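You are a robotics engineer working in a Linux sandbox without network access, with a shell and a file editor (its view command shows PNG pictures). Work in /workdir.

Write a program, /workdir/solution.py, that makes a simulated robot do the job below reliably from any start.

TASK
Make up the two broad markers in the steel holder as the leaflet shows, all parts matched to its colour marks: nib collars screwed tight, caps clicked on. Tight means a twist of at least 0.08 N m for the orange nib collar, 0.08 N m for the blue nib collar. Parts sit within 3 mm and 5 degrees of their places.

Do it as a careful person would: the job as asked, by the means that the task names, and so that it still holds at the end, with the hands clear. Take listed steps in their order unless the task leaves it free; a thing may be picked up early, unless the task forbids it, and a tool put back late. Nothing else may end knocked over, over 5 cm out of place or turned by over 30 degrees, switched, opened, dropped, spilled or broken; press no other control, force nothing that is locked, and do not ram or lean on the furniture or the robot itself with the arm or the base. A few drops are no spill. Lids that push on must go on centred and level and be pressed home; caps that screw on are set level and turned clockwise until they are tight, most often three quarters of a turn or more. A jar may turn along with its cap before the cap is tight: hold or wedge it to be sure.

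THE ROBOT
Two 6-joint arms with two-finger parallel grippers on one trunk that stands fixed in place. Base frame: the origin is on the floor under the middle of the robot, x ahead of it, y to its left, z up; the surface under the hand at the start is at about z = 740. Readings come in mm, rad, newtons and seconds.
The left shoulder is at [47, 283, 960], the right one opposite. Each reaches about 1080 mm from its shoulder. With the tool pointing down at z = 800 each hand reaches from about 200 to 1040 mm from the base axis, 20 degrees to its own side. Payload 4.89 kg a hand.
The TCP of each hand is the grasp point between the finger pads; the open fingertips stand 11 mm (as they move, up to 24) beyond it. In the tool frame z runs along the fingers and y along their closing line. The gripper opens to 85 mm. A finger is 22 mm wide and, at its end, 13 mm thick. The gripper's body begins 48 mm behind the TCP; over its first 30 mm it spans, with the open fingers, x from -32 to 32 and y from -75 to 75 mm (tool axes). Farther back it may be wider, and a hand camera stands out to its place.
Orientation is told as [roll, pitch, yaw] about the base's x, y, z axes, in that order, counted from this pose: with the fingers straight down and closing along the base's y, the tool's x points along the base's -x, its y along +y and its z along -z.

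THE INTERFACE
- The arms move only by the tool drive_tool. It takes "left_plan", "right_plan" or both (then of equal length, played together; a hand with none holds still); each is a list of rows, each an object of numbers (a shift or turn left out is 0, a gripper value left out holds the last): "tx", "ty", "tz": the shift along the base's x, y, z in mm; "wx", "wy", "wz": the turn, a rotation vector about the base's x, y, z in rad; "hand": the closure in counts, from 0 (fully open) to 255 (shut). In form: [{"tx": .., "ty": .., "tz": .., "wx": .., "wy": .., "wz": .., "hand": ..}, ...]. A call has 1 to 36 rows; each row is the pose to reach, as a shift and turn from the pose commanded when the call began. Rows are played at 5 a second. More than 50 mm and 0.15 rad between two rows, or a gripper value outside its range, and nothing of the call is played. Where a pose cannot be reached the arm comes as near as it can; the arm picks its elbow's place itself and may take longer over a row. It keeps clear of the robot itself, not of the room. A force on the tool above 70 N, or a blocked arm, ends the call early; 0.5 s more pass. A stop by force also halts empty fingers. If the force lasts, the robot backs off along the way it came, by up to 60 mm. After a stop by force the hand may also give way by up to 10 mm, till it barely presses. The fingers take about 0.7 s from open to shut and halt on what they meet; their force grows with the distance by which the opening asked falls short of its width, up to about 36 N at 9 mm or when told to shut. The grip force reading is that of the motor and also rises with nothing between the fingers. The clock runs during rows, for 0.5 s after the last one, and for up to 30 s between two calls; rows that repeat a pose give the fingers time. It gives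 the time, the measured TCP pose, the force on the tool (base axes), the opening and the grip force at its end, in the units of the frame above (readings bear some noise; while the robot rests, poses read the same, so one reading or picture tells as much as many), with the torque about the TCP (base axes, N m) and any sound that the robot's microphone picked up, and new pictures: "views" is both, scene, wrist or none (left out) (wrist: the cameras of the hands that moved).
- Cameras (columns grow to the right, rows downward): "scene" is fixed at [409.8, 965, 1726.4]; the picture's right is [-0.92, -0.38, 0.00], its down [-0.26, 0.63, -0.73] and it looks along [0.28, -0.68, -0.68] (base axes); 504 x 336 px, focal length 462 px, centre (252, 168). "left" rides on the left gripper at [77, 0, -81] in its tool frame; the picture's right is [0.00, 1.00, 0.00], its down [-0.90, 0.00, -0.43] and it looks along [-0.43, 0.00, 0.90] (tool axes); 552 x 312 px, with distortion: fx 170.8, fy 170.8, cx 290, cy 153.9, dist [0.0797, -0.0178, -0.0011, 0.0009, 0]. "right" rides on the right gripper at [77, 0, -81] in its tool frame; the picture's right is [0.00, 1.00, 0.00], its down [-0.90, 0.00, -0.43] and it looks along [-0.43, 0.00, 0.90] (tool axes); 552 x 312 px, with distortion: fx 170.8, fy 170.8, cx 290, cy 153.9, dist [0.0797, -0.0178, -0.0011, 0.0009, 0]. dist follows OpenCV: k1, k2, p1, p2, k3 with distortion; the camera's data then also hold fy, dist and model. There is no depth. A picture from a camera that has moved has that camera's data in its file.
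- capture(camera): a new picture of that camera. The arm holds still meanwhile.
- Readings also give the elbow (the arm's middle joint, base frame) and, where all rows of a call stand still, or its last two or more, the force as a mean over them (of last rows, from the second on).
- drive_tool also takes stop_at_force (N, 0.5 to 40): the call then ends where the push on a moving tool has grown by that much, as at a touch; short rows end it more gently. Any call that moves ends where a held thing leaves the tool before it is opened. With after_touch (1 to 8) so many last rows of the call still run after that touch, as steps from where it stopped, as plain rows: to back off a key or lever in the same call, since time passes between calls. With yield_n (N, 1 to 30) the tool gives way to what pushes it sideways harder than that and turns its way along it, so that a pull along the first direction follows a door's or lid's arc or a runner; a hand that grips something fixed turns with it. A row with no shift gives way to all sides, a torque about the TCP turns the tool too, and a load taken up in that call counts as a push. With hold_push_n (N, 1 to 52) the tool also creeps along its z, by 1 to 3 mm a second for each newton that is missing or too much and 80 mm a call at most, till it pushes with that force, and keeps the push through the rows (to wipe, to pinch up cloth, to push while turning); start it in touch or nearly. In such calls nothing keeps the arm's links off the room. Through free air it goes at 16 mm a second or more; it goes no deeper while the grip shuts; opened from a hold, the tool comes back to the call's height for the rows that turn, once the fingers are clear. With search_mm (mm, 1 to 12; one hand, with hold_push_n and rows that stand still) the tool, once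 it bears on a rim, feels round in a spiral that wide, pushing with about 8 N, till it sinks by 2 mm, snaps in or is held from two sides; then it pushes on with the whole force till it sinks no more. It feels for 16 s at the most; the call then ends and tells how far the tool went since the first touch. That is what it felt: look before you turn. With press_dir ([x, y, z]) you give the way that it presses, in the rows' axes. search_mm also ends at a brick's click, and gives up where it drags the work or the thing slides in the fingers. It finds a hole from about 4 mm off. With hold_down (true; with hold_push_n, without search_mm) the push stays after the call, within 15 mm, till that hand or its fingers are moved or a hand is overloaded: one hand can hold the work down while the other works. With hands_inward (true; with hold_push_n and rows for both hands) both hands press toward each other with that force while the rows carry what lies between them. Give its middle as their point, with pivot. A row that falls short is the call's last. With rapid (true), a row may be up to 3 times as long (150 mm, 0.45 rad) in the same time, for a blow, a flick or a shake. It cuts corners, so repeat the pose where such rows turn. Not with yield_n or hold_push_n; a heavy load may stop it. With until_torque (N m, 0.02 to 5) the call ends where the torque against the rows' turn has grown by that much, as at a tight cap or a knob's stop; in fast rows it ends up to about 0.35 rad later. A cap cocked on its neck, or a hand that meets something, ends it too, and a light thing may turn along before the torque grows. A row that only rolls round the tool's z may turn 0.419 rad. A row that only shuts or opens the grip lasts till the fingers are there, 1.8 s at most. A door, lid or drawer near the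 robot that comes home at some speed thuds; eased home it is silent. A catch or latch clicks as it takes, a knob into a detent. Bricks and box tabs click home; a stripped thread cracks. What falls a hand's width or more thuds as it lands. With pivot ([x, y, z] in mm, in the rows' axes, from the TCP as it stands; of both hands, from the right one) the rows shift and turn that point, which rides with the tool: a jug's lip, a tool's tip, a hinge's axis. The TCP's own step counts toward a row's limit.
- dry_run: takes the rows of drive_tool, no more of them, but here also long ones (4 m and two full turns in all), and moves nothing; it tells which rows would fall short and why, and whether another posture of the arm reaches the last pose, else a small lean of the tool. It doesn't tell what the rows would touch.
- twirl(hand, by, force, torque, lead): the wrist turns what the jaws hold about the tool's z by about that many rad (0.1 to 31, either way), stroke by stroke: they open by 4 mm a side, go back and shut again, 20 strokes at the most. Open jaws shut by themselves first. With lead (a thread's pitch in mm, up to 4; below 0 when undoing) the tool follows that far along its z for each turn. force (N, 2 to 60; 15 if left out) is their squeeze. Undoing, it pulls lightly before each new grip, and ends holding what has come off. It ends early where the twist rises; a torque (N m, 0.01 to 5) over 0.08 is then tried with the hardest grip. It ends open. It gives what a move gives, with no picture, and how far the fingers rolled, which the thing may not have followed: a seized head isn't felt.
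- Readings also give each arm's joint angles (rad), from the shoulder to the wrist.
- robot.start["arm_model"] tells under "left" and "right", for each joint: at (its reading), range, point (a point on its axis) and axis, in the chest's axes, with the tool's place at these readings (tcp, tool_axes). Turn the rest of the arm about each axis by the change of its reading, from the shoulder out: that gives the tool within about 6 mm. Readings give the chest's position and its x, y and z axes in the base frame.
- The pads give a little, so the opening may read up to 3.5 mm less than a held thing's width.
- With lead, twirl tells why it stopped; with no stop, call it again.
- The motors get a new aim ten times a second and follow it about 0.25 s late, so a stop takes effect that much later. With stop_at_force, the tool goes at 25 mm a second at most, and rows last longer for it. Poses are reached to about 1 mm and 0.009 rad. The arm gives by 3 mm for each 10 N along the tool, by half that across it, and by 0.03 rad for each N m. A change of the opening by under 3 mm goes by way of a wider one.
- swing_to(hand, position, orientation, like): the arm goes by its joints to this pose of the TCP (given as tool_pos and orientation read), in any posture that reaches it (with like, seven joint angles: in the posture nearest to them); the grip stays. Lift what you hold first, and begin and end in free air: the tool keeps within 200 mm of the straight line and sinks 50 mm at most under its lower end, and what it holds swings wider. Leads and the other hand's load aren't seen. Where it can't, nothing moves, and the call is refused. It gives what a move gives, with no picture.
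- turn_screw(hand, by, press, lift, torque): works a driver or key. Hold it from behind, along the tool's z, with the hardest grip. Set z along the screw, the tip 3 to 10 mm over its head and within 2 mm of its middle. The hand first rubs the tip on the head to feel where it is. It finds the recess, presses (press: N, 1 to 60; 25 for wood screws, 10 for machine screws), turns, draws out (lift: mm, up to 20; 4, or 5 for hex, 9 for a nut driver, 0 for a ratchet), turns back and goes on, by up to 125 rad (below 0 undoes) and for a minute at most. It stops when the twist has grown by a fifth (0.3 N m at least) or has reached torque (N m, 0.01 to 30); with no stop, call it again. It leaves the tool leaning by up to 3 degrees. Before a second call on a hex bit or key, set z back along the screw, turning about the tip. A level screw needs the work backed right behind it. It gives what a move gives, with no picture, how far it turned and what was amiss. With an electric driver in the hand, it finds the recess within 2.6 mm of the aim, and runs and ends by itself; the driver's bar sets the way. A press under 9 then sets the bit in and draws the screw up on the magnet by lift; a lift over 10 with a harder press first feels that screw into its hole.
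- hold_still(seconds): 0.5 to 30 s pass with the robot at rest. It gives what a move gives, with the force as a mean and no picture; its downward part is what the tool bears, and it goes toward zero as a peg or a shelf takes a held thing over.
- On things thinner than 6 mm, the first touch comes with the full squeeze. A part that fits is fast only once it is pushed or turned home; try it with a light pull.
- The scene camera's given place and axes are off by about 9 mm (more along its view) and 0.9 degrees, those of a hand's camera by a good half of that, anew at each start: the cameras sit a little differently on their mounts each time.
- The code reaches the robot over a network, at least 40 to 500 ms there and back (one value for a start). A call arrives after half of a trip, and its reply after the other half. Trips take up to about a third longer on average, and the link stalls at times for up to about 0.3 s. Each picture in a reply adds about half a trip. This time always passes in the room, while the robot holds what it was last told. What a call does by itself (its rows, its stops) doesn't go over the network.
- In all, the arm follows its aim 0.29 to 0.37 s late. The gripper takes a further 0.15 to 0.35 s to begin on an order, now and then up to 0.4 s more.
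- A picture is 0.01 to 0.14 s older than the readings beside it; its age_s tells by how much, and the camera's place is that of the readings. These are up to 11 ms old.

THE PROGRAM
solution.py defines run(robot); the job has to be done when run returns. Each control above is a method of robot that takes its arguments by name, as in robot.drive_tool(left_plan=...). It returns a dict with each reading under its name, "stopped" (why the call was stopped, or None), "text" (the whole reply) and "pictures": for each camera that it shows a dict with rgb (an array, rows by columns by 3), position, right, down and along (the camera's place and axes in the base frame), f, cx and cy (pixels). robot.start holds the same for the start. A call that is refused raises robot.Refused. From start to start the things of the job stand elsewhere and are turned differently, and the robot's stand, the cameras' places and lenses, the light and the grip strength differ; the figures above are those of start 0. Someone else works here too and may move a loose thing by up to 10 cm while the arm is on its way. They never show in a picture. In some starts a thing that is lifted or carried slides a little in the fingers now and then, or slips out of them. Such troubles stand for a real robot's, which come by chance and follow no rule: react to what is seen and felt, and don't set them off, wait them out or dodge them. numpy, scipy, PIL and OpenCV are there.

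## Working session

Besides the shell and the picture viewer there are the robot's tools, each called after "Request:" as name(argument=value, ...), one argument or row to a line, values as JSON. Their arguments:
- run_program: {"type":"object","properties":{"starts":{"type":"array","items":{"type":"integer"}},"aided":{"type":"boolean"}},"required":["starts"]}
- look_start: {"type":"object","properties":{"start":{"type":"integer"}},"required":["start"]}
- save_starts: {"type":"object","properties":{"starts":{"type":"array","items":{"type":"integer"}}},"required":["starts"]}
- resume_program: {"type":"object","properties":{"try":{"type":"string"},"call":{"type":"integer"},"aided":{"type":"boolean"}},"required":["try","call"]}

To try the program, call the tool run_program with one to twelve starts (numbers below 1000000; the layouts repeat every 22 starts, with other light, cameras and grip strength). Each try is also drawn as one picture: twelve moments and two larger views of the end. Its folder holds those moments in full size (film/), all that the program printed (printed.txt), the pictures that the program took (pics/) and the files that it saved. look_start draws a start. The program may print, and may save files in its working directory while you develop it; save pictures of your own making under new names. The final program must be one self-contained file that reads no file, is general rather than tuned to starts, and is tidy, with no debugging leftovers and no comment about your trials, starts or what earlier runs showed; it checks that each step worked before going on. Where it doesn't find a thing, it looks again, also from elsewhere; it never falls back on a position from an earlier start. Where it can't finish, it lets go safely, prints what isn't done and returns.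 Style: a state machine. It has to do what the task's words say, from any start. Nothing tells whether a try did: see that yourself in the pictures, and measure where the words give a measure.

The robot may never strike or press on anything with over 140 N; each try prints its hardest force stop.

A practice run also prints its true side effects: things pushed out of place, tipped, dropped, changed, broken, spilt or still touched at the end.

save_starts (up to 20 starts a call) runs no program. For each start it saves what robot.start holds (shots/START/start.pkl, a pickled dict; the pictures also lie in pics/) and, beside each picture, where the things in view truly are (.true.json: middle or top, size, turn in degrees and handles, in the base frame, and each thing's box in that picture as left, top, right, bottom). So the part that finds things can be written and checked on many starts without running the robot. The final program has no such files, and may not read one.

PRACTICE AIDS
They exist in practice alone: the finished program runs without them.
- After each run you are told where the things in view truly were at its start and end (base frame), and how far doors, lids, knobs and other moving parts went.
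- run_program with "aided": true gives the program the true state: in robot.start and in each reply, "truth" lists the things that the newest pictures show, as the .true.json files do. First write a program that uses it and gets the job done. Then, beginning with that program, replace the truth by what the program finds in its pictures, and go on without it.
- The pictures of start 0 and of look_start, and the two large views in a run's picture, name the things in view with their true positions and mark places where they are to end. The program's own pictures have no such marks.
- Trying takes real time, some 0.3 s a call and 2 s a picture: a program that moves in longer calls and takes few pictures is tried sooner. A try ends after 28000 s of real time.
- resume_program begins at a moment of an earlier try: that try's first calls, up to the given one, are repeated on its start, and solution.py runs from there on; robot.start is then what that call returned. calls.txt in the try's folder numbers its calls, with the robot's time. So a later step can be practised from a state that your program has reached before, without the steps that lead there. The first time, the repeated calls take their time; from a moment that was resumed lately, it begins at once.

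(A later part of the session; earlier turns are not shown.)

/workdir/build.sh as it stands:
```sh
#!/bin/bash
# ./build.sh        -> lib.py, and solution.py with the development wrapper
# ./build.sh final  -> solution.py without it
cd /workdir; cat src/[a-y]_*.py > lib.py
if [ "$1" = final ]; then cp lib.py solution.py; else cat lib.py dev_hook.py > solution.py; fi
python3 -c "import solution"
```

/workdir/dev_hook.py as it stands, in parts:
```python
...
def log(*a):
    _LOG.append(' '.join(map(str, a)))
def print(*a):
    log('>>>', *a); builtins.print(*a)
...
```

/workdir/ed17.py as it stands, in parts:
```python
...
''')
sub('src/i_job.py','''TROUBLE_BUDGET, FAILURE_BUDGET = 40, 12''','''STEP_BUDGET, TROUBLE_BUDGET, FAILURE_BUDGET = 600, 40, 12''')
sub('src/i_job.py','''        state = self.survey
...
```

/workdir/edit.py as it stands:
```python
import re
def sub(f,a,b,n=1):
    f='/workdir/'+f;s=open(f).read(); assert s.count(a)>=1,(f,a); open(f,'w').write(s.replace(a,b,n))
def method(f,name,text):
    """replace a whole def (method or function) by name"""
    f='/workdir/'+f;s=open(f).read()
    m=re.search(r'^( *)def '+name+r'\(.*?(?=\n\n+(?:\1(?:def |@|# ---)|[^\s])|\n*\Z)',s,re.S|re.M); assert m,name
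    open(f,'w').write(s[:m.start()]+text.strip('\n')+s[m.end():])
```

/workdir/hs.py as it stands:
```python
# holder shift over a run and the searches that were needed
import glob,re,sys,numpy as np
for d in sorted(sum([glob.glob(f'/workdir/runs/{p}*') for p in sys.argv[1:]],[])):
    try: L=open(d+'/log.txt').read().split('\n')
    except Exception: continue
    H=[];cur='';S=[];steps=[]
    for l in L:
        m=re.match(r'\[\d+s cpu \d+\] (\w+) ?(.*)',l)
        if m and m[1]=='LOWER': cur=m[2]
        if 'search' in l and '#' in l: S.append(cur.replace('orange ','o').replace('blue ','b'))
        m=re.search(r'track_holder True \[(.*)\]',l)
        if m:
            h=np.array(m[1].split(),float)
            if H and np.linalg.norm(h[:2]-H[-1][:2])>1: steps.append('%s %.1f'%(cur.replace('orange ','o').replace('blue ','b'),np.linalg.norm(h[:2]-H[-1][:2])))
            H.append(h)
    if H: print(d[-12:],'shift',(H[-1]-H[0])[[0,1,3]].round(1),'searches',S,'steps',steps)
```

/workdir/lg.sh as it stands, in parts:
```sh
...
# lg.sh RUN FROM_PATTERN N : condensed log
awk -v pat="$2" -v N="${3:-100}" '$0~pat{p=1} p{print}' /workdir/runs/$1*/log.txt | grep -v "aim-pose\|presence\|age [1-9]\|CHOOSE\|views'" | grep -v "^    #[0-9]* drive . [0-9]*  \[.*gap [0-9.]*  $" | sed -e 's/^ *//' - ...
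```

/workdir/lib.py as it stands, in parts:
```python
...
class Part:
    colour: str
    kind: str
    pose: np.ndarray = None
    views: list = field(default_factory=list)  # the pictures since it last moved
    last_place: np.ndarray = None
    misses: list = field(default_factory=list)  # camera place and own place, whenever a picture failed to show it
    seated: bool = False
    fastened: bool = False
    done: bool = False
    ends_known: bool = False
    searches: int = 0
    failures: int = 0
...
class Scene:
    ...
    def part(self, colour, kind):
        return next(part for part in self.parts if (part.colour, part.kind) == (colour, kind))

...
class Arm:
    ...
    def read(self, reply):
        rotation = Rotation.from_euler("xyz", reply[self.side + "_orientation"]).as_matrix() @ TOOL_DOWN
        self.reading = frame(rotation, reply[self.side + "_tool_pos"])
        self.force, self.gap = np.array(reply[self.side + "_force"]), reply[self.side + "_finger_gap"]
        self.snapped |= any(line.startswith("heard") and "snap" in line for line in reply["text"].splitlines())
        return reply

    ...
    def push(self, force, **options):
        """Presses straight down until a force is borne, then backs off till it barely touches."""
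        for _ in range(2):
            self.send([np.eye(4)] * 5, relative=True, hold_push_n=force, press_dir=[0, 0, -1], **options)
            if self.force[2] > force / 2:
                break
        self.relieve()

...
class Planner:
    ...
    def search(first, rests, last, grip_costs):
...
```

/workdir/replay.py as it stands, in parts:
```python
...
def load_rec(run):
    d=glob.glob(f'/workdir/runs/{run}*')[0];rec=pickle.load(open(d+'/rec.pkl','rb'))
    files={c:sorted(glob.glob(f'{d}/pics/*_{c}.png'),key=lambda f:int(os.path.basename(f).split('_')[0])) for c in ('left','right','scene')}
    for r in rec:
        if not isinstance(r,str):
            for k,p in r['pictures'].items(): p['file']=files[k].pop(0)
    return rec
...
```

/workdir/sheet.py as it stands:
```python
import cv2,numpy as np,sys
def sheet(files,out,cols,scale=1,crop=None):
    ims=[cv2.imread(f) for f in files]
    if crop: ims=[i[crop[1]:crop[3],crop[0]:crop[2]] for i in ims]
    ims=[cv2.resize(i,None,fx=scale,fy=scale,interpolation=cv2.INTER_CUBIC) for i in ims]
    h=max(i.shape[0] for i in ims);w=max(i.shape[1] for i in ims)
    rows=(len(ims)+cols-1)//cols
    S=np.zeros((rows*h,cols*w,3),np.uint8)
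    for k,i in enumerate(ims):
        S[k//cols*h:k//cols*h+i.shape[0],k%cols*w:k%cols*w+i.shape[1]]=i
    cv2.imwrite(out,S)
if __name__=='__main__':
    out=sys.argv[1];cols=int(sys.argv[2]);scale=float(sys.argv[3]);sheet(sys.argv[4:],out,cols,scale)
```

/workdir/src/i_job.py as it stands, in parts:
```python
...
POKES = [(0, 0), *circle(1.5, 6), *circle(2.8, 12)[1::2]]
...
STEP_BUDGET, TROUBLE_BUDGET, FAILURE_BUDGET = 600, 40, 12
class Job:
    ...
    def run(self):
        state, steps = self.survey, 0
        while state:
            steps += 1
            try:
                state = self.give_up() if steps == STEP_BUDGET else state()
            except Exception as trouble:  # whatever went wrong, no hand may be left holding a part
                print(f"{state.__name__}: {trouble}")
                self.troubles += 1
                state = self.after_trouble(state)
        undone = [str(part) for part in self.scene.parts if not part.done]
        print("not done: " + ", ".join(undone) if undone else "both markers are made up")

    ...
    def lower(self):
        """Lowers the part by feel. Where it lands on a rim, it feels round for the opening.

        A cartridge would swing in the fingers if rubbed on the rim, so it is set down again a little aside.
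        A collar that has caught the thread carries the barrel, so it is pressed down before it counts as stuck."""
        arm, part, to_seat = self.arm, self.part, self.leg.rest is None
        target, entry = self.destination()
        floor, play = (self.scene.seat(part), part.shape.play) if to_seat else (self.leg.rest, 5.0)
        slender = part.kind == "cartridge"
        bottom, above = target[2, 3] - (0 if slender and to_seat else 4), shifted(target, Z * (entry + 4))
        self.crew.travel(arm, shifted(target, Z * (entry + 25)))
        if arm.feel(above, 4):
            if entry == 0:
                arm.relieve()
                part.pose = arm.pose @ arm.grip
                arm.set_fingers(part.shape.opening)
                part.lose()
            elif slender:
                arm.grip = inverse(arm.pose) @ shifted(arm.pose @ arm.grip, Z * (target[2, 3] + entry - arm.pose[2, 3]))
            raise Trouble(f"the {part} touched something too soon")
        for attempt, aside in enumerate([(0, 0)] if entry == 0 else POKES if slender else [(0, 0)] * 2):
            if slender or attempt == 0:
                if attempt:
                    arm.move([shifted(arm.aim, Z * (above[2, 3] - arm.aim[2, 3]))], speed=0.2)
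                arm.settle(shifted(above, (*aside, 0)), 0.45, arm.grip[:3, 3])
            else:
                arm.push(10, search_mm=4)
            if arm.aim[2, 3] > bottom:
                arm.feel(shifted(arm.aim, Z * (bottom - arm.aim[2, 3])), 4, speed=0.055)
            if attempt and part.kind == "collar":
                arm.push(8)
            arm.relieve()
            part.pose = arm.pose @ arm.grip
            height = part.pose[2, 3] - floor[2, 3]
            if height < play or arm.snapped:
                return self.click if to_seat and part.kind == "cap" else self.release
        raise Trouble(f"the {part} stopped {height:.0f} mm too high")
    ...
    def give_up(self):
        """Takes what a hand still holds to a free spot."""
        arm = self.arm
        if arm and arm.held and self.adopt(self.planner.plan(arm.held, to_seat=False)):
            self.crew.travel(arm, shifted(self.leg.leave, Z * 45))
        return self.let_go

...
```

```bash
cd /workdir && for d in runs/01[5-9]* runs/02[0-7]*; do [ -f $d/log.txt ] && awk -v d=$d '/cpu [0-9]+\] [A-Z]/{cur=$0} /search/ && /#/ && cur~/LOWER.*(barrel|cap)/{print d, cur; print prev; print $0} /^    #/{prev=$0}' $d/log.txt; done | sed -e 's/^ *//; s/stopped in row//; s/ hand)//' | cut -c1-190
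```

```text
runs/015_start0 [142s cpu 37] LOWER orange barrel
#50 drive r 17 {'stop_a': 4} [713.8 115.  858. ] f [ 0.7 -0.6 -0.7] gap 32.1  5 (right: touch 
#51 drive r 5 {'hold_p': 10, 'search': 4} [713.9 115.3 831.6] f [ 0.5 -0.3  1.9] gap 32.1 the right went: [0.6, -0.1, -26.6] |  5 (right: it sank and bears again, or is held from two sides 
runs/015_start0 [213s cpu 47] LOWER blue barrel
#82 drive r 17 {'stop_a': 4} [725.7  32.9 860.4] f [ 1.3  2.9 -1.7] gap 31.9  7 (right: touch 
#83 drive r 5 {'hold_p': 10, 'search': 4} [726.8  33.2 834.7] f [-3.  -5.  10.5] gap 31.9 the right went: [1.0, 0.1, 0.1] 
runs/015_start0 [686s cpu 99] LOWER orange cap
#225 drive l 18 {'stop_a': 4} [721.3 114.  912.3] f [-0.9 -0.2  0.9] gap 29.6  10 (left: touch 
#226 drive l 5 {'hold_p': 10, 'search': 4} [719.1 113.5 897. ] f [-0.5  0.2  2.3] gap 29.6 the left went: [-2.4, -0.3, -15.1] |  5 (left: it sank and bears again, or is held from two sides 
runs/015_start1 [153s cpu 31] LOWER orange barrel
#50 drive l 17 {'stop_a': 4} [724.9 164.4 861.4] f [-0.8  1.5  0.1] gap 32.1  5 (left: touch 
#51 drive l 5 {'hold_p': 10, 'search': 4} [722.9 165.9 835.9] f [1.5 0.1 1. ] gap 32.1 the left went: [-2.4, 1.7, 0.4] |  5 (left: it sank and bears again, or is held from two sides 
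runs/015_start3 [152s cpu 33] LOWER orange barrel
#51 drive r 17 {'stop_a': 4} [727.   16.  863.2] f [ 1.3 -3.3  0.3] gap 32.2  6 (right: touch 
#52 drive r 5 {'hold_p': 10, 'search': 4} [727.2  15.5 836.7] f [-0.1 -0.5  1. ] gap 32.2 the right went: [0.4, -0.7, -26.5] |  5 (right: it sank and bears again, or is held from two sides 
runs/016_start3 [806s cpu 90] LOWER blue cap
#250 drive r 18 {'stop_a': 4} [736.7 -76.7 929.4] f [0.3 0.4 0.6] gap 30.0  4 (right: touch 
#251 drive r 5 {'hold_p': 10, 'search': 4} [735.3 -76.8 927.9] f [-0.7  1.1  6.9] gap 30.0 the right went: [-1.3, -0.3, -0.8] 
runs/016_start3 [806s cpu 90] LOWER blue cap
#254 drive r 16 {'stop_a': 4} [735.3 -76.5 928.1] f [0.4 0.8 1.8] gap 30.0  3 (right: touch 
#255 drive r 5 {'hold_p': 10, 'search': 4} [734.2 -76.3 927.4] f [-1.6  0.9  6.6] gap 30.0 the right went: [-1.1, -0.1, -0.3] 
runs/016_start3 [864s cpu 90] LOWER blue cap
#265 drive r 18 {'stop_a': 4} [737.  -77.2 930.3] f [-1.1 -0.1  1. ] gap 30.0  4 (right: touch 
#266 drive r 5 {'hold_p': 10, 'search': 4} [737.  -76.4 929.1] f [-1.2  0.8  6.9] gap 30.0 the right went: [0.1, 0.7, -0.8] 
runs/016_start3 [864s cpu 90] LOWER blue cap
#270 drive r 3  [736.7 -76.8 929.6] f [-0.3  0.   0.6] gap 30.0  
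#271 drive r 5 {'hold_p': 10, 'search': 4} [737.1 -79.6 929.7] f [-0.7  1.   7.6] gap 30.0 the right went: [0.3, -3.0, 0.4] 
runs/016_start6 [211s cpu 45] LOWER blue barrel
#82 drive r 17 {'stop_a': 4} [725.6 -66.1 862.4] f [ 0.5 -0.3  0.7] gap 31.8  5 (right: touch 
#83 drive r 5 {'hold_p': 10, 'search': 4} [724.7 -64.1 835. ] f [-0.3 -0.2  0.9] gap 31.8 the right went: [-1.2, 1.9, -27.1] |  5 (right: it sank and bears again, or is held from two sides 
runs/016_start8 [156s cpu 36] LOWER orange barrel
#50 drive r 17 {'stop_a': 4} [726.4 114.6 861.4] f [ 0.1  0.8 -0.5] gap 32.0  5 (right: touch 
#51 drive r 5 {'hold_p': 10, 'search': 4} [725.6 114.4 835.5] f [ 0.2 -0.1  8.2] gap 32.0 the right went: [-0.9, -0.4, 0.0] 
runs/016_start9 [345s cpu 68] LOWER blue barrel
#140 drive r 17 {'stop_a': 4} [725.  -76.7 840.4] f [ 3.8  1.4 -1.1] gap 31.9  14 (right: touch 
#141 drive r 5 {'hold_p': 10, 'search': 4} [720.8 -80.6 833.6] f [9.  1.9 4.5] gap 31.9 the right went: [-4.2, -3.8, -0.4] 
runs/017_start11 [146s cpu 34] LOWER orange barrel
#48 drive l 17 {'stop_a': 4} [724.6  64.9 863.6] f [ 0.4 -0.4 -1.5] gap 32.0  5 (left: touch 
#49 drive l 5 {'hold_p': 10, 'search': 4} [720.9  63.3 837.6] f [-0.7  4.9  6.9] gap 32.0 the left went: [-3.7, -1.5, -0.1] 
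runs/017_start13 [149s cpu 35] LOWER orange barrel
#51 drive r 17 {'stop_a': 4} [762.2  64.2 857.1] f [ 0.4  0.5 -0.4] gap 32.1  5 (right: touch 
#52 drive r 5 {'hold_p': 10, 'search': 4} [760.   66.2 831. ] f [-1.5  1.9  8.4] gap 32.1 the right went: [-2.0, 1.8, -0.3] 
runs/017_start9 [238s cpu 47] LOWER blue barrel
#97 drive r 17 {'stop_a': 4} [725.8 -79.1 860.9] f [ 0.2  0.1 -0.3] gap 31.7  3 (right: touch 
#98 drive r 5 {'hold_p': 10, 'search': 4} [725.9 -81.4 834.4] f [-0.4 -1.3  0.7] gap 31.7 the right went: [-0.3, -2.5, -0.1] |  5 (right: it sank and bears again, or is held from two sides 
runs/018_start21 [221s cpu 37] LOWER blue barrel
#76 drive l 17 {'stop_a': 4} [726.8 -58.3 863.4] f [0.4 0.1 0.1] gap 31.8  5 (left: touch 
#77 drive l 5 {'hold_p': 10, 'search': 4} [726.6 -58.2 837.4] f [-0.6  0.6  0.5] gap 31.8 the left went: [-0.7, 0.1, -26.2] |  5 (left: it sank and bears again, or is held from two sides 
runs/018_start22 [157s cpu 35] LOWER orange barrel
#50 drive r 17 {'stop_a': 4} [711.7 114.7 860.1] f [0.4 0.2 1.4] gap 32.1  5 (right: touch 
#51 drive r 5 {'hold_p': 10, 'search': 4} [709.5 114.5 833.5] f [0.2 0.5 1.1] gap 32.1 the right went: [-1.7, -0.3, -26.4] |  5 (right: it sank and bears again, or is held from two sides 
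runs/018_start25 [146s cpu 36] LOWER orange barrel
#51 drive r 17 {'stop_a': 4} [725.9  15.1 861.6] f [ 0.3 -0.9 -1.1] gap 32.0  5 (right: touch 
#52 drive r 5 {'hold_p': 10, 'search': 4} [725.9  11.7 836.1] f [-0.4 -0.6 -0.4] gap 32.0 the right went: [-0.1, -3.5, 0.3] |  5 (right: it sank and bears again, or is held from two sides 
runs/019_start30 [214s cpu 46] LOWER blue barrel
#75 drive l 17 {'stop_a': 4} [713.4  35.2 858. ] f [-0.1  0.6  0. ] gap 31.8  5 (left: touch 
#76 drive l 5 {'hold_p': 10, 'search': 4} [710.8  35.7 832.2] f [-1.   3.8  8. ] gap 31.8 the left went: [-2.3, 0.6, -0.3] 
runs/019_start33 [175s cpu 41] LOWER blue barrel
#72 drive l 17 {'stop_a': 4} [725.3 -14.8 866.1] f [1.  0.2 0.5] gap 32.2  5 (left: touch 
#73 drive l 5 {'hold_p': 10, 'search': 4} [721.4 -14.3 839.9] f [ 8.8 -6.7  7.6] gap 32.2 the left went: [-4.2, 0.7, 0.1] 
runs/020_start39 [136s cpu 35] LOWER orange barrel
#49 drive l 17 {'stop_a': 4} [774.7 165.2 867.2] f [-0.2 -0.7 -0.6] gap 32.0  5 (left: touch 
#50 drive l 5 {'hold_p': 10, 'search': 4} [773.1 166.5 840.9] f [-2.4  1.4  6.5] gap 32.0 the left went: [-1.6, 1.4, -0.3] 
runs/020_start47 [229s cpu 48] LOWER blue barrel
#91 drive l 17 {'stop_a': 4} [712.  -64.3 857.8] f [ 0.6 -0.7  0. ] gap 31.9  6 (left: touch 
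#92 drive l 5 {'hold_p': 10, 'search': 4} [711.7 -67.1 831. ] f [-5.5  1.1  7.9] gap 31.9 the left went: [-0.2, -2.9, -0.8] 
runs/021_start51 [156s cpu 40] LOWER orange barrel
#53 drive r 17 {'stop_a': 4} [775.6 -34.9 862.3] f [ 1.2 -0.2 -1. ] gap 32.1  5 (right: touch 
#54 drive r 5 {'hold_p': 10, 'search': 4} [774.2 -33.7 836.3] f [-0.2  1.   6.8] gap 32.1 the right went: [-1.5, 1.8, 0.0] 
runs/021_start53 [362s cpu 85] LOWER blue barrel
#129 drive r 17 {'stop_a': 4} [725.4 -78.5 859. ] f [-0.4 -0.2 -0.4] gap 32.0  5 (right: touch 
#130 drive r 5 {'hold_p': 10, 'search': 4} [724.3 -80.8 832.1] f [-7.  -2.8  8. ] gap 32.0 the right went: [-1.2, -1.9, -0.2] 
runs/022_start55 [139s cpu 38] LOWER orange barrel
#47 drive l 17 {'stop_a': 4} [723.8  65.5 862.9] f [1.6 0.1 0. ] gap 32.1  6 (left: touch 
#48 drive l 5 {'hold_p': 10, 'search': 4} [722.2  64.5 837.4] f [-0.8 -3.5  4.9] gap 32.1 the left went: [-1.5, -0.6, 0.0] 
runs/022_start56 [205s cpu 51] LOWER blue barrel
#72 drive l 17 {'stop_a': 4} [723.9  32.8 892.4] f [ 1.1 -0.5  1.1] gap 18.3  3 (left: touch 
#73 drive l 5 {'hold_p': 10, 'search': 4} [724.7  32.8 891.3] f [-0.1  0.4  7.7] gap 18.3 the left went: [0.8, 0.1, -0.9] 
runs/022_start56 [257s cpu 58] LOWER blue barrel
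#85 drive l 17 {'stop_a': 4} [723.8  31.7 891.7] f [-0.9  0.6  0.1] gap 18.3  3 (left: touch 
#86 drive l 5 {'hold_p': 10, 'search': 4} [722.   29.6 890.3] f [ 1.  -0.8  7.3] gap 18.3 the left went: [-1.7, -2.1, -1.2] 
runs/022_start59 [138s cpu 37] LOWER orange barrel
#50 drive l 17 {'stop_a': 4} [725.  114.3 868.5] f [ 0.2  0.2 -0.5] gap 31.9  6 (left: touch 
#51 drive l 5 {'hold_p': 10, 'search': 4} [725.2 117.7 842.6] f [-1.9  1.6  8.9] gap 31.9 the left went: [0.2, 3.6, -0.6] 
runs/022_start60 [288s cpu 62] LOWER blue barrel
#93 drive l 17 {'stop_a': 4} [711.6 -15.8 859.3] f [0.2 0.4 0.7] gap 32.1  5 (left: touch 
#94 drive l 5 {'hold_p': 10, 'search': 4} [709.3 -16.1 832.6] f [ 0.7 -0.3  1.8] gap 32.1 the left went: [-2.0, -0.3, -26.5] |  5 (left: it sank and bears again, or is held from two sides 
runs/023_start64 [135s cpu 34] LOWER orange barrel
#50 drive r 17 {'stop_a': 4} [724.9 114.6 868.6] f [ 1.1 -0.4 -1.1] gap 32.1  5 (right: touch 
#51 drive r 5 {'hold_p': 10, 'search': 4} [724.5 112.7 842.5] f [ 0.1 -1.   0.3] gap 32.1 the right went: [-0.3, -2.6, 0.2] |  5 (right: it sank and bears again, or is held from two sides 
runs/023_start64 [135s cpu 34] LOWER orange barrel
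#51 drive r 5 {'hold_p': 10, 'search': 4} [724.5 112.7 842.5] f [ 0.1 -1.   0.3] gap 32.1 the right went: [-0.3, -2.6, 0.2] |  5 (right: it sank and bears again, or is held from two sides 
#52 drive r 5 {'hold_p': 10, 'search': 4} [723.7 114.5 841.8] f [-2.2  1.5  7.3] gap 32.1 the right went: [-0.9, 1.7, -0.5] 
runs/023_start66 [255s cpu 45] LOWER orange barrel
#87 drive r 17 {'stop_a': 4} [709.2 115.4 849.1] f [-0.6  0.1 -0.6] gap 32.1  5 (right: touch 
#88 drive r 5 {'hold_p': 10, 'search': 4} [708.2 115.2 822.6] f [0.1 0.  1.5] gap 32.1 the right went: [-0.7, -0.6, -26.2] |  5 (right: it sank and bears again, or is held from two sides 
runs/023_start66 [255s cpu 45] LOWER orange barrel
#88 drive r 5 {'hold_p': 10, 'search': 4} [708.2 115.2 822.6] f [0.1 0.  1.5] gap 32.1 the right went: [-0.7, -0.6, -26.2] |  5 (right: it sank and bears again, or is held from two sides 
#89 drive r 5 {'hold_p': 10, 'search': 4} [707.3 113.1 822.8] f [-1.  -0.2  0.8] gap 32.1 the right went: [-0.7, -1.9, 0.2] |  5 (right: it sank and bears again, or is held from two sides 
runs/023_start66 [1060s cpu 159] LOWER orange cap
#344 drive l 18 {'stop_a': 4} [711.3 129.3 917.5] f [-0.5 -0.1  1.2] gap 30.1  5 (left: touch 
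#345 drive l 5 {'hold_p': 10, 'search': 4} [712.5 130.2 917. ] f [-0.8 -0.6  8.9] gap 30.1 the left went: [1.2, 1.0, -0.1] 
runs/024_start74 [124s cpu 22] LOWER orange barrel
#52 drive r 17 {'stop_a': 4} [726.6 115.4 862.5] f [-0.7 -1.   1.3] gap 31.9  5 (right: touch 
#53 drive r 5 {'hold_p': 10, 'search': 4} [726.5 115.5 836.6] f [-0.9 -0.6  1.2] gap 31.9 the right went: [0.2, 0.1, -25.9] |  5 (right: it sank and bears again, or is held from two sides 
runs/024_start74 [124s cpu 22] LOWER orange barrel
#53 drive r 5 {'hold_p': 10, 'search': 4} [726.5 115.5 836.6] f [-0.9 -0.6  1.2] gap 31.9 the right went: [0.2, 0.1, -25.9] |  5 (right: it sank and bears again, or is held from two sides 
#54 drive r 5 {'hold_p': 10, 'search': 4} [726.4 111.7 836.7] f [ 0.4 -0.8  1.7] gap 31.9 the right went: [-0.1, -3.9, 0.2] |  5 (right: it sank and bears again, or is held from two sides 
runs/024_start76 [136s cpu 21] LOWER orange barrel
#52 drive r 17 {'stop_a': 4} [725.7  15.  861.4] f [-0.6  0.8 -0.4] gap 31.9  5 (right: touch 
#53 drive r 5 {'hold_p': 10, 'search': 4} [724.6  11.2 835.9] f [0.1 1.9 1.7] gap 31.9 the right went: [-1.0, -4.0, 0.3] |  5 (right: it sank and bears again, or is held from two sides 
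runs/024_start76 [136s cpu 21] LOWER orange barrel
#53 drive r 5 {'hold_p': 10, 'search': 4} [724.6  11.2 835.9] f [0.1 1.9 1.7] gap 31.9 the right went: [-1.0, -4.0, 0.3] |  5 (right: it sank and bears again, or is held from two sides 
#54 drive r 5 {'hold_p': 10, 'search': 4} [721.7  13.5 835.7] f [ 1.  -5.9  5.8] gap 31.9 the right went: [-2.8, 2.2, -0.3] 
runs/024_start77 [127s cpu 21] LOWER orange barrel
#47 drive l 17 {'stop_a': 4} [725.1  64.8 863.1] f [-0.5  0.1  0. ] gap 31.9  5 (left: touch 
#48 drive l 5 {'hold_p': 10, 'search': 4} [722.5  63.7 836.8] f [-0.5  0.4 -0.6] gap 31.9 the left went: [-2.8, -0.5, 0.1] |  5 (left: it sank and bears again, or is held from two sides 
runs/024_start77 [127s cpu 21] LOWER orange barrel
#48 drive l 5 {'hold_p': 10, 'search': 4} [722.5  63.7 836.8] f [-0.5  0.4 -0.6] gap 31.9 the left went: [-2.8, -0.5, 0.1] |  5 (left: it sank and bears again, or is held from two sides 
#49 drive l 5 {'hold_p': 10, 'search': 4} [721.2  64.1 836.5] f [-4.1  3.3 10. ] gap 31.9 the left went: [-1.3, 0.4, -0.4] 
runs/025_start73 [149s cpu 40] LOWER orange barrel
#51 drive r 17 {'stop_a': 4} [776.6 -34.4 860.8] f [ 1.5 -0.7  0. ] gap 31.8  5 (right: touch 
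#52 drive r 5 {'hold_p': 10, 'search': 4} [775.1 -37.6 835. ] f [-0.5 -0.4  1.3] gap 31.8 the right went: [-1.5, -3.1, 0.3] |  5 (right: it sank and bears again, or is held from two sides 
runs/025_start73 [149s cpu 40] LOWER orange barrel
#52 drive r 5 {'hold_p': 10, 'search': 4} [775.1 -37.6 835. ] f [-0.5 -0.4  1.3] gap 31.8 the right went: [-1.5, -3.1, 0.3] |  5 (right: it sank and bears again, or is held from two sides 
#53 drive r 5 {'hold_p': 10, 'search': 4} [773.  -35.6 835.1] f [0.3 2.  7. ] gap 31.8 the right went: [-2.2, 1.9, 0.1] 
runs/025_start79 [217s cpu 39] LOWER blue barrel
#76 drive l 17 {'stop_a': 4} [776.7 -15.7 860.8] f [ 0.   0.5 -0.8] gap 32.2  6 (left: touch 
#77 drive l 5 {'hold_p': 10, 'search': 4} [776.3 -17.3 835.1] f [-0.1 -0.5  0.9] gap 32.2 the left went: [-0.1, -1.6, 0.2] |  5 (left: it sank and bears again, or is held from two sides 
runs/025_start79 [217s cpu 39] LOWER blue barrel
#77 drive l 5 {'hold_p': 10, 'search': 4} [776.3 -17.3 835.1] f [-0.1 -0.5  0.9] gap 32.2 the left went: [-0.1, -1.6, 0.2] |  5 (left: it sank and bears again, or is held from two sides 
#78 drive l 5 {'hold_p': 10, 'search': 4} [773.2 -17.4 835.2] f [-0.9  0.1  1.5] gap 32.2 the left went: [-3.3, -0.6, 0.3] |  5 (left: it sank and bears again, or is held from two sides 
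runs/025_start80 [1209s cpu 310] LOWER blue cap
#393 drive r 18 {'stop_a': 4} [732.8 -79.4 922.1] f [ 0.7 -0.1  1.8] gap 28.8  5 (right: touch 
#394 drive r 5 {'hold_p': 10, 'search': 4} [731.5 -79.4 921.9] f [ 0.3 -0.4  6.3] gap 28.8 the right went: [-1.2, 0.2, -0.1] 
runs/025_start81 [130s cpu 36] LOWER orange barrel
#47 drive l 17 {'stop_a': 4} [726.4 115.3 860.4] f [-0.3 -0.3 -1.8] gap 31.8  5 (left: touch 
#48 drive l 5 {'hold_p': 10, 'search': 4} [724.7 116.6 834.6] f [2.8 0.6 4.8] gap 31.8 the left went: [-0.9, 1.7, -0.2] 
runs/025_start81 [130s cpu 36] LOWER orange barrel
#48 drive l 5 {'hold_p': 10, 'search': 4} [724.7 116.6 834.6] f [2.8 0.6 4.8] gap 31.8 the left went: [-0.9, 1.7, -0.2] 
#49 drive l 5 {'hold_p': 10, 'search': 4} [727.  115.9 834.6] f [ 0.  -0.6 -0.2] gap 31.8 the left went: [2.3, -0.7, 0.2] |  5 (left: it sank and bears again, or is held from two sides 
runs/027_start107 [129s cpu 18] LOWER orange barrel
#50 drive r 17 {'stop_a': 4} [726.5 -35.4 863.9] f [0.7 0.6 0. ] gap 32.0  5 (right: touch 
#51 drive r 5 {'hold_p': 10, 'search': 4} [726.1 -37.8 838.2] f [-0.6 -2.4  0.8] gap 32.0 the right went: [-0.5, -2.6, 0.2] |  5 (right: it sank and bears again, or is held from two sides 
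runs/027_start107 [129s cpu 18] LOWER orange barrel
#51 drive r 5 {'hold_p': 10, 'search': 4} [726.1 -37.8 838.2] f [-0.6 -2.4  0.8] gap 32.0 the right went: [-0.5, -2.6, 0.2] |  5 (right: it sank and bears again, or is held from two sides 
#52 drive r 5 {'hold_p': 10, 'search': 4} [722.9 -38.1 837.8] f [-0.3  4.8  8.6] gap 32.0 the right went: [-3.2, -0.2, -0.2] 
runs/027_start112 [129s cpu 18] LOWER orange barrel
#50 drive r 17 {'stop_a': 4} [726.6  15.4 862.9] f [0.  0.  0.5] gap 32.1  5 (right: touch 
#51 drive r 5 {'hold_p': 10, 'search': 4} [722.9  14.6 836.9] f [ 0.2 -8.8  7.5] gap 32.1 the right went: [-3.5, -0.8, 0.1] 
```

```bash
cd /workdir && cat > ed18.py <<'E'
from edit import *
sub('src/i_job.py','''        A cartridge would swing in the fingers if rubbed on the rim, so it is set down again a little aside.
''','''        A barrel that catches on the bevel is first pushed straight, as feeling round may drag the holder.
        A cartridge would swing in the fingers if rubbed on the rim, so it is set down again a little aside.
''')
sub('src/i_job.py','''        for attempt, aside in enumerate([(0, 0)] if entry == 0 else POKES if slender else [(0, 0)] * 2):
''','''        asides = POKES if slender else [(0, 0)] * (3 if part.kind == "barrel" else 2)
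        for attempt, aside in enumerate(asides if entry else asides[:1]):
''')
sub('src/i_job.py','''            else:
                arm.push(10, search_mm=4)
''','''            elif attempt < len(asides) - 1:
                arm.push(10)
            else:
                arm.push(10, search_mm=4)
''')
E
python3 ed18.py && ./build.sh && grep -n "def lower" -A42 src/i_job.py; ls runs/026_start107/pics | grep png | sort -n | tr '\n' ' '; grep -n twirl runs/026_start107/calls.txt
```

```text
295:    def lower(self):
296-        """Lowers the part by feel. Where it lands on a rim, it feels round for the opening.
297-
298-        A barrel that catches on the bevel is first pushed straight, as feeling round may drag the holder.
299-        A cartridge would swing in the fingers if rubbed on the rim, so it is set down again a little aside.
300-        A collar that has caught the thread carries the barrel, so it is pressed down before it counts as stuck."""
301-        arm, part, to_seat = self.arm, self.part, self.leg.rest is None
302-        target, entry = self.destination()
303-        floor, play = (self.scene.seat(part), part.shape.play) if to_seat else (self.leg.rest, 5.0)
304-        slender = part.kind == "cartridge"
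305-        bottom, above = target[2, 3] - (0 if slender and to_seat else 4), shifted(target, Z * (entry + 4))
306-        self.crew.travel(arm, shifted(target, Z * (entry + 25)))
307-        if arm.feel(above, 4):
308-            if entry == 0:
309-                arm.relieve()
310-                part.pose = arm.pose @ arm.grip
311-                arm.set_fingers(part.shape.opening)
312-                part.lose()
313-            elif slender:
314-                arm.grip = inverse(arm.pose) @ shifted(arm.pose @ arm.grip, Z * (target[2, 3] + entry - arm.pose[2, 3]))
315-            raise Trouble(f"the {part} touched something too soon")
316-        asides = POKES if slender else [(0, 0)] * (3 if part.kind == "barrel" else 2)
317-        for attempt, aside in enumerate(asides if entry else asides[:1]):
318-            if slender or attempt == 0:
319-                if attempt:
320-                    arm.move([shifted(arm.aim, Z * (above[2, 3] - arm.aim[2, 3]))], speed=0.2)
321-                arm.settle(shifted(above, (*aside, 0)), 0.45, arm.grip[:3, 3])
322-            elif attempt < len(asides) - 1:
323-                arm.push(10)
324-            else:
325-                arm.push(10, search_mm=4)
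326-            if arm.aim[2, 3] > bottom:
327-                arm.feel(shifted(arm.aim, Z * (bottom - arm.aim[2, 3])), 4, speed=0.055)
328-            if attempt and part.kind == "collar":
329-                arm.push(8)
330-            arm.relieve()
331-            part.pose = arm.pose @ arm.grip
332-            height = part.pose[2, 3] - floor[2, 3]
333-            if height < play or arm.snapped:
334-                return self.click if to_seat and part.kind == "cap" else self.release
335-        raise Trouble(f"the {part} stopped {height:.0f} mm too high")
336-
337-    def click(self):
000_left.png 000_right.png 000_scene.png 004_left.png 006_left.png 010_right.png 013_right.png 016_right.png 019_right.png 021_right.png 024_right.png 027_right.png 034_left.png 037_left.png 039_left.png 042_left.png 045_left.png 052_right.png 055_right.png 063_right.png 071_right.png 074_right.png 079_left.png 081_left.png 088_left.png 099_right.png 101_right.png 105_right.png 107_right.png 114_right.png 123_right.png 125_right.png 128_right.png 130_right.png 133_right.png 140_right.png 151_right.png 153_right.png 157_left.png 160_left.png 165_left.png 169_left.png 178_left.png 181_left.png 189_left.png 191_left.png 194_right.png 197_right.png 202_right.png 212_right.png 214_right.png 222_right.png 224_right.png 226_right.png 229_right.png 231_right.png 237_right.png 249_right.png 252_right.png 254_right.png 257_right.png 259_right.png 269_right.png 271_right.png 274_right.png 277_right.png 280_right.png 283_right.png 290_right.png 304_right.png 306_right.png 150:150 465.9 s twirl
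180:180 599.2 s twirl
```

```bash
cd /workdir && P=runs/026_start107/pics && python3 sheet.py tmp/s107.png 3 0.85 $P/157_left.png $P/160_left.png $P/165_left.png $P/169_left.png $P/178_left.png $P/181_left.png; for n in 160 165 169; do cat $P/${n}_left.json | tr -d ' \n' | cut -c1-160; echo; done; sed -n 130,150p runs/026_start107/calls.txt | tr '\n' ';'
```

```text
{"position":[758.3,170.6,916.2],"right":[0.2717,0.9623,0.0016],"down":[0.8688,-0.246,0.4298],"along":[0.414,-0.1153,-0.9029],"f":170.8,"cx":290.0,"cy":153.9,"fy

{"position":[688.0,-35.9,994.0],"right":[0.0046,1.0,0.0033],"down":[0.9027,-0.0056,0.4302],"along":[0.4302,0.001,-0.9027],"f":170.8,"cx":290.0,"cy":153.9,"fy":1

{"position":[689.2,-36.3,988.7],"right":[0.0046,1.0,0.0034],"down":[0.9027,-0.0057,0.4302],"along":[0.4302,0.0011,-0.9027],"f":170.8,"cx":290.0,"cy":153.9,"fy":

130 361.8 s drive_tool;131 363.7 s drive_tool;132 368.6 s drive_tool;133 369.6 s drive_tool;134 372.6 s drive_tool;135 374.1 s drive_tool;136 375.1 s drive_tool;137 377.6 s drive_tool;138 379.7 s drive_tool;139 380.8 s drive_tool;140 381.8 s drive_tool;141 384.7 s drive_tool;142 386.1 s drive_tool;143 388.6 s drive_tool;144 391.1 s drive_tool;145 392.2 s drive_tool;146 395.8 s drive_tool;147 396.8 s drive_tool;148 400.8 s drive_tool;149 404.2 s drive_tool;150 465.9 s twirl;
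```

View /workdir/tmp/s107.png

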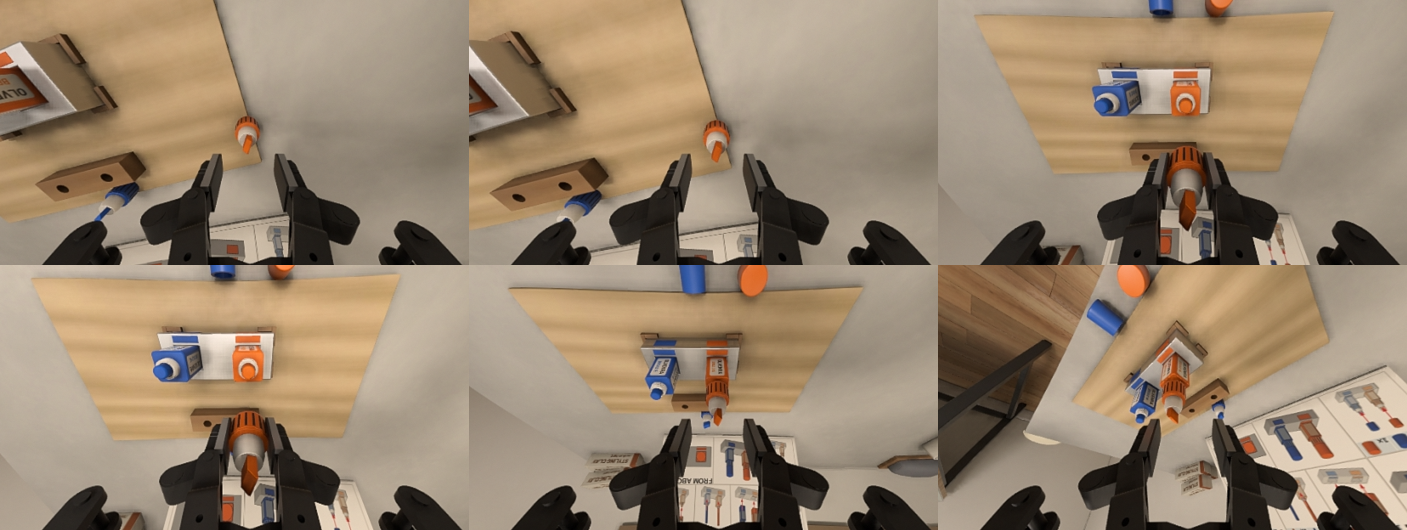

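```bash
cd /workdir && grep -A14 "GRASP orange collar" runs/027_start107/log.txt | grep -v aim-pose | cut -c1-170; cat > t34.py <<'E'
import json,cv2,numpy as np,glob,os
from lib import *
from replay import *
rec=load_rec('027_start107')
L=open('runs/027_start107/log.txt').read()
import re
seg=L[L.index('TRANSFER orange collar'):]
k=int(re.search(r"#(\d+) drive l 1 \{'views'",seg)[1])
f=rec[k]['pictures']['left']['file'];print(f)
a=[cv2.imread(x)[150:300,230:350] for x in (f,'runs/026_start107/pics/165_left.png','runs/026_start107/pics/169_left.png')]
cv2.imwrite('tmp/cmp.png',cv2.resize(np.hstack(a),None,fx=3.5,fy=3.5,interpolation=cv2.INTER_CUBIC))
E
python3 t34.py
```

```text
[358s cpu 35] GRASP orange collar
    #136 drive l 13 {'stop_a': 5} [829.9 148.1 777.6] f [-0.8 -0.5 -0.5] gap 44.1  
    #137 drive l 1  [830.5 149.1 778.3] f [ 0.3 -0.4  0.9] gap 44.1  
    #138 drive l 1  [830.6 149.2 778.1] f [ 0.4 -0.3 -0.4] gap 29.7  
[365s cpu 35] TRANSFER orange collar
    #139 drive l 4  [831.  148.6 798.9] f [ 0.1 -0.1 -0.2] gap 29.7  
    #140 drive l 20  [764.3 -34.8 910.3] f [0.3 0.  0.5] gap 29.7  
    #141 drive l 1 {'views': 'wrist'} [764.3 -34.8 910. ] f [ 0.4 -0.2  0.4] gap 29.7  pic 40
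      .see_grip 0.77 middle [ 0.4  0.3 -0.1] pitch 0.1
      .best_fit n=12 share 0.78
      .see_grip 0.78 middle [ 0.4  0.3 -0.2] pitch 0.1
      .update_grip 2.8 grip [ 0.4  0.3 -0.1]
      .track_holder True [723.8 -76.4 784.2   0.2]
      .track_barrel True [723.6 -36.1 756.4]
/workdir/runs/027_start107/pics/174_left.png
```

View /workdir/tmp/cmp.png

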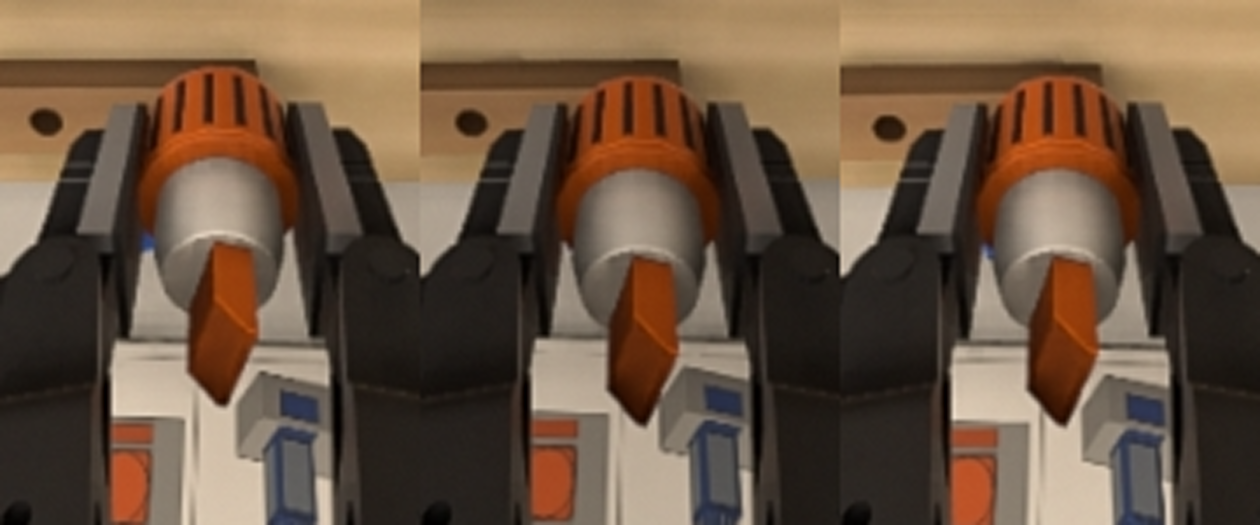

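```bash
cd /workdir && cat > ed19.py <<'E'
from edit import *
sub('src/i_job.py','''            steps += 1
            try:
                state = self.give_up() if steps == STEP_BUDGET else state()
''','''            steps += 1
            if steps == STEP_BUDGET:
                state = self.give_up
            try:
                state = state()
''')
E
python3 ed19.py && ./build.sh && sed -n 26,48p src/i_job.py && for d in runs/02[3-7]*; do [ -f $d/log.txt ] && grep -c "cpu [0-9]*\] [A-Z]" $d/log.txt; done | sort -n | tr '\n' ' '
```

```text
        self.part = self.leg = self.arm = None
        self.calibrated = False
        self.troubles = 0

    def run(self):
        state, steps = self.survey, 0
        while state:
            steps += 1
            if steps == STEP_BUDGET:
                state = self.give_up
            try:
                state = state()
            except Exception as trouble:  # whatever went wrong, no hand may be left holding a part
                print(f"{state.__name__}: {trouble}")
                self.troubles += 1
                state = self.after_trouble(state)
        undone = [str(part) for part in self.scene.parts if not part.done]
        print("not done: " + ", ".join(undone) if undone else "both markers are made up")

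    def after_trouble(self, state):
        ending = {self.give_up: self.let_go, self.let_go: self.finish, self.finish: None}
        return ending.get(state, self.recover if self.troubles <= TROUBLE_BUDGET else self.give_up)

59 62 67 67 71 71 71 71 71 71 71 73 81 81 82 83 89 95 98 101 103 105 113 118 121 124 129 139 139 140 142 146 150 161 183 222 
```

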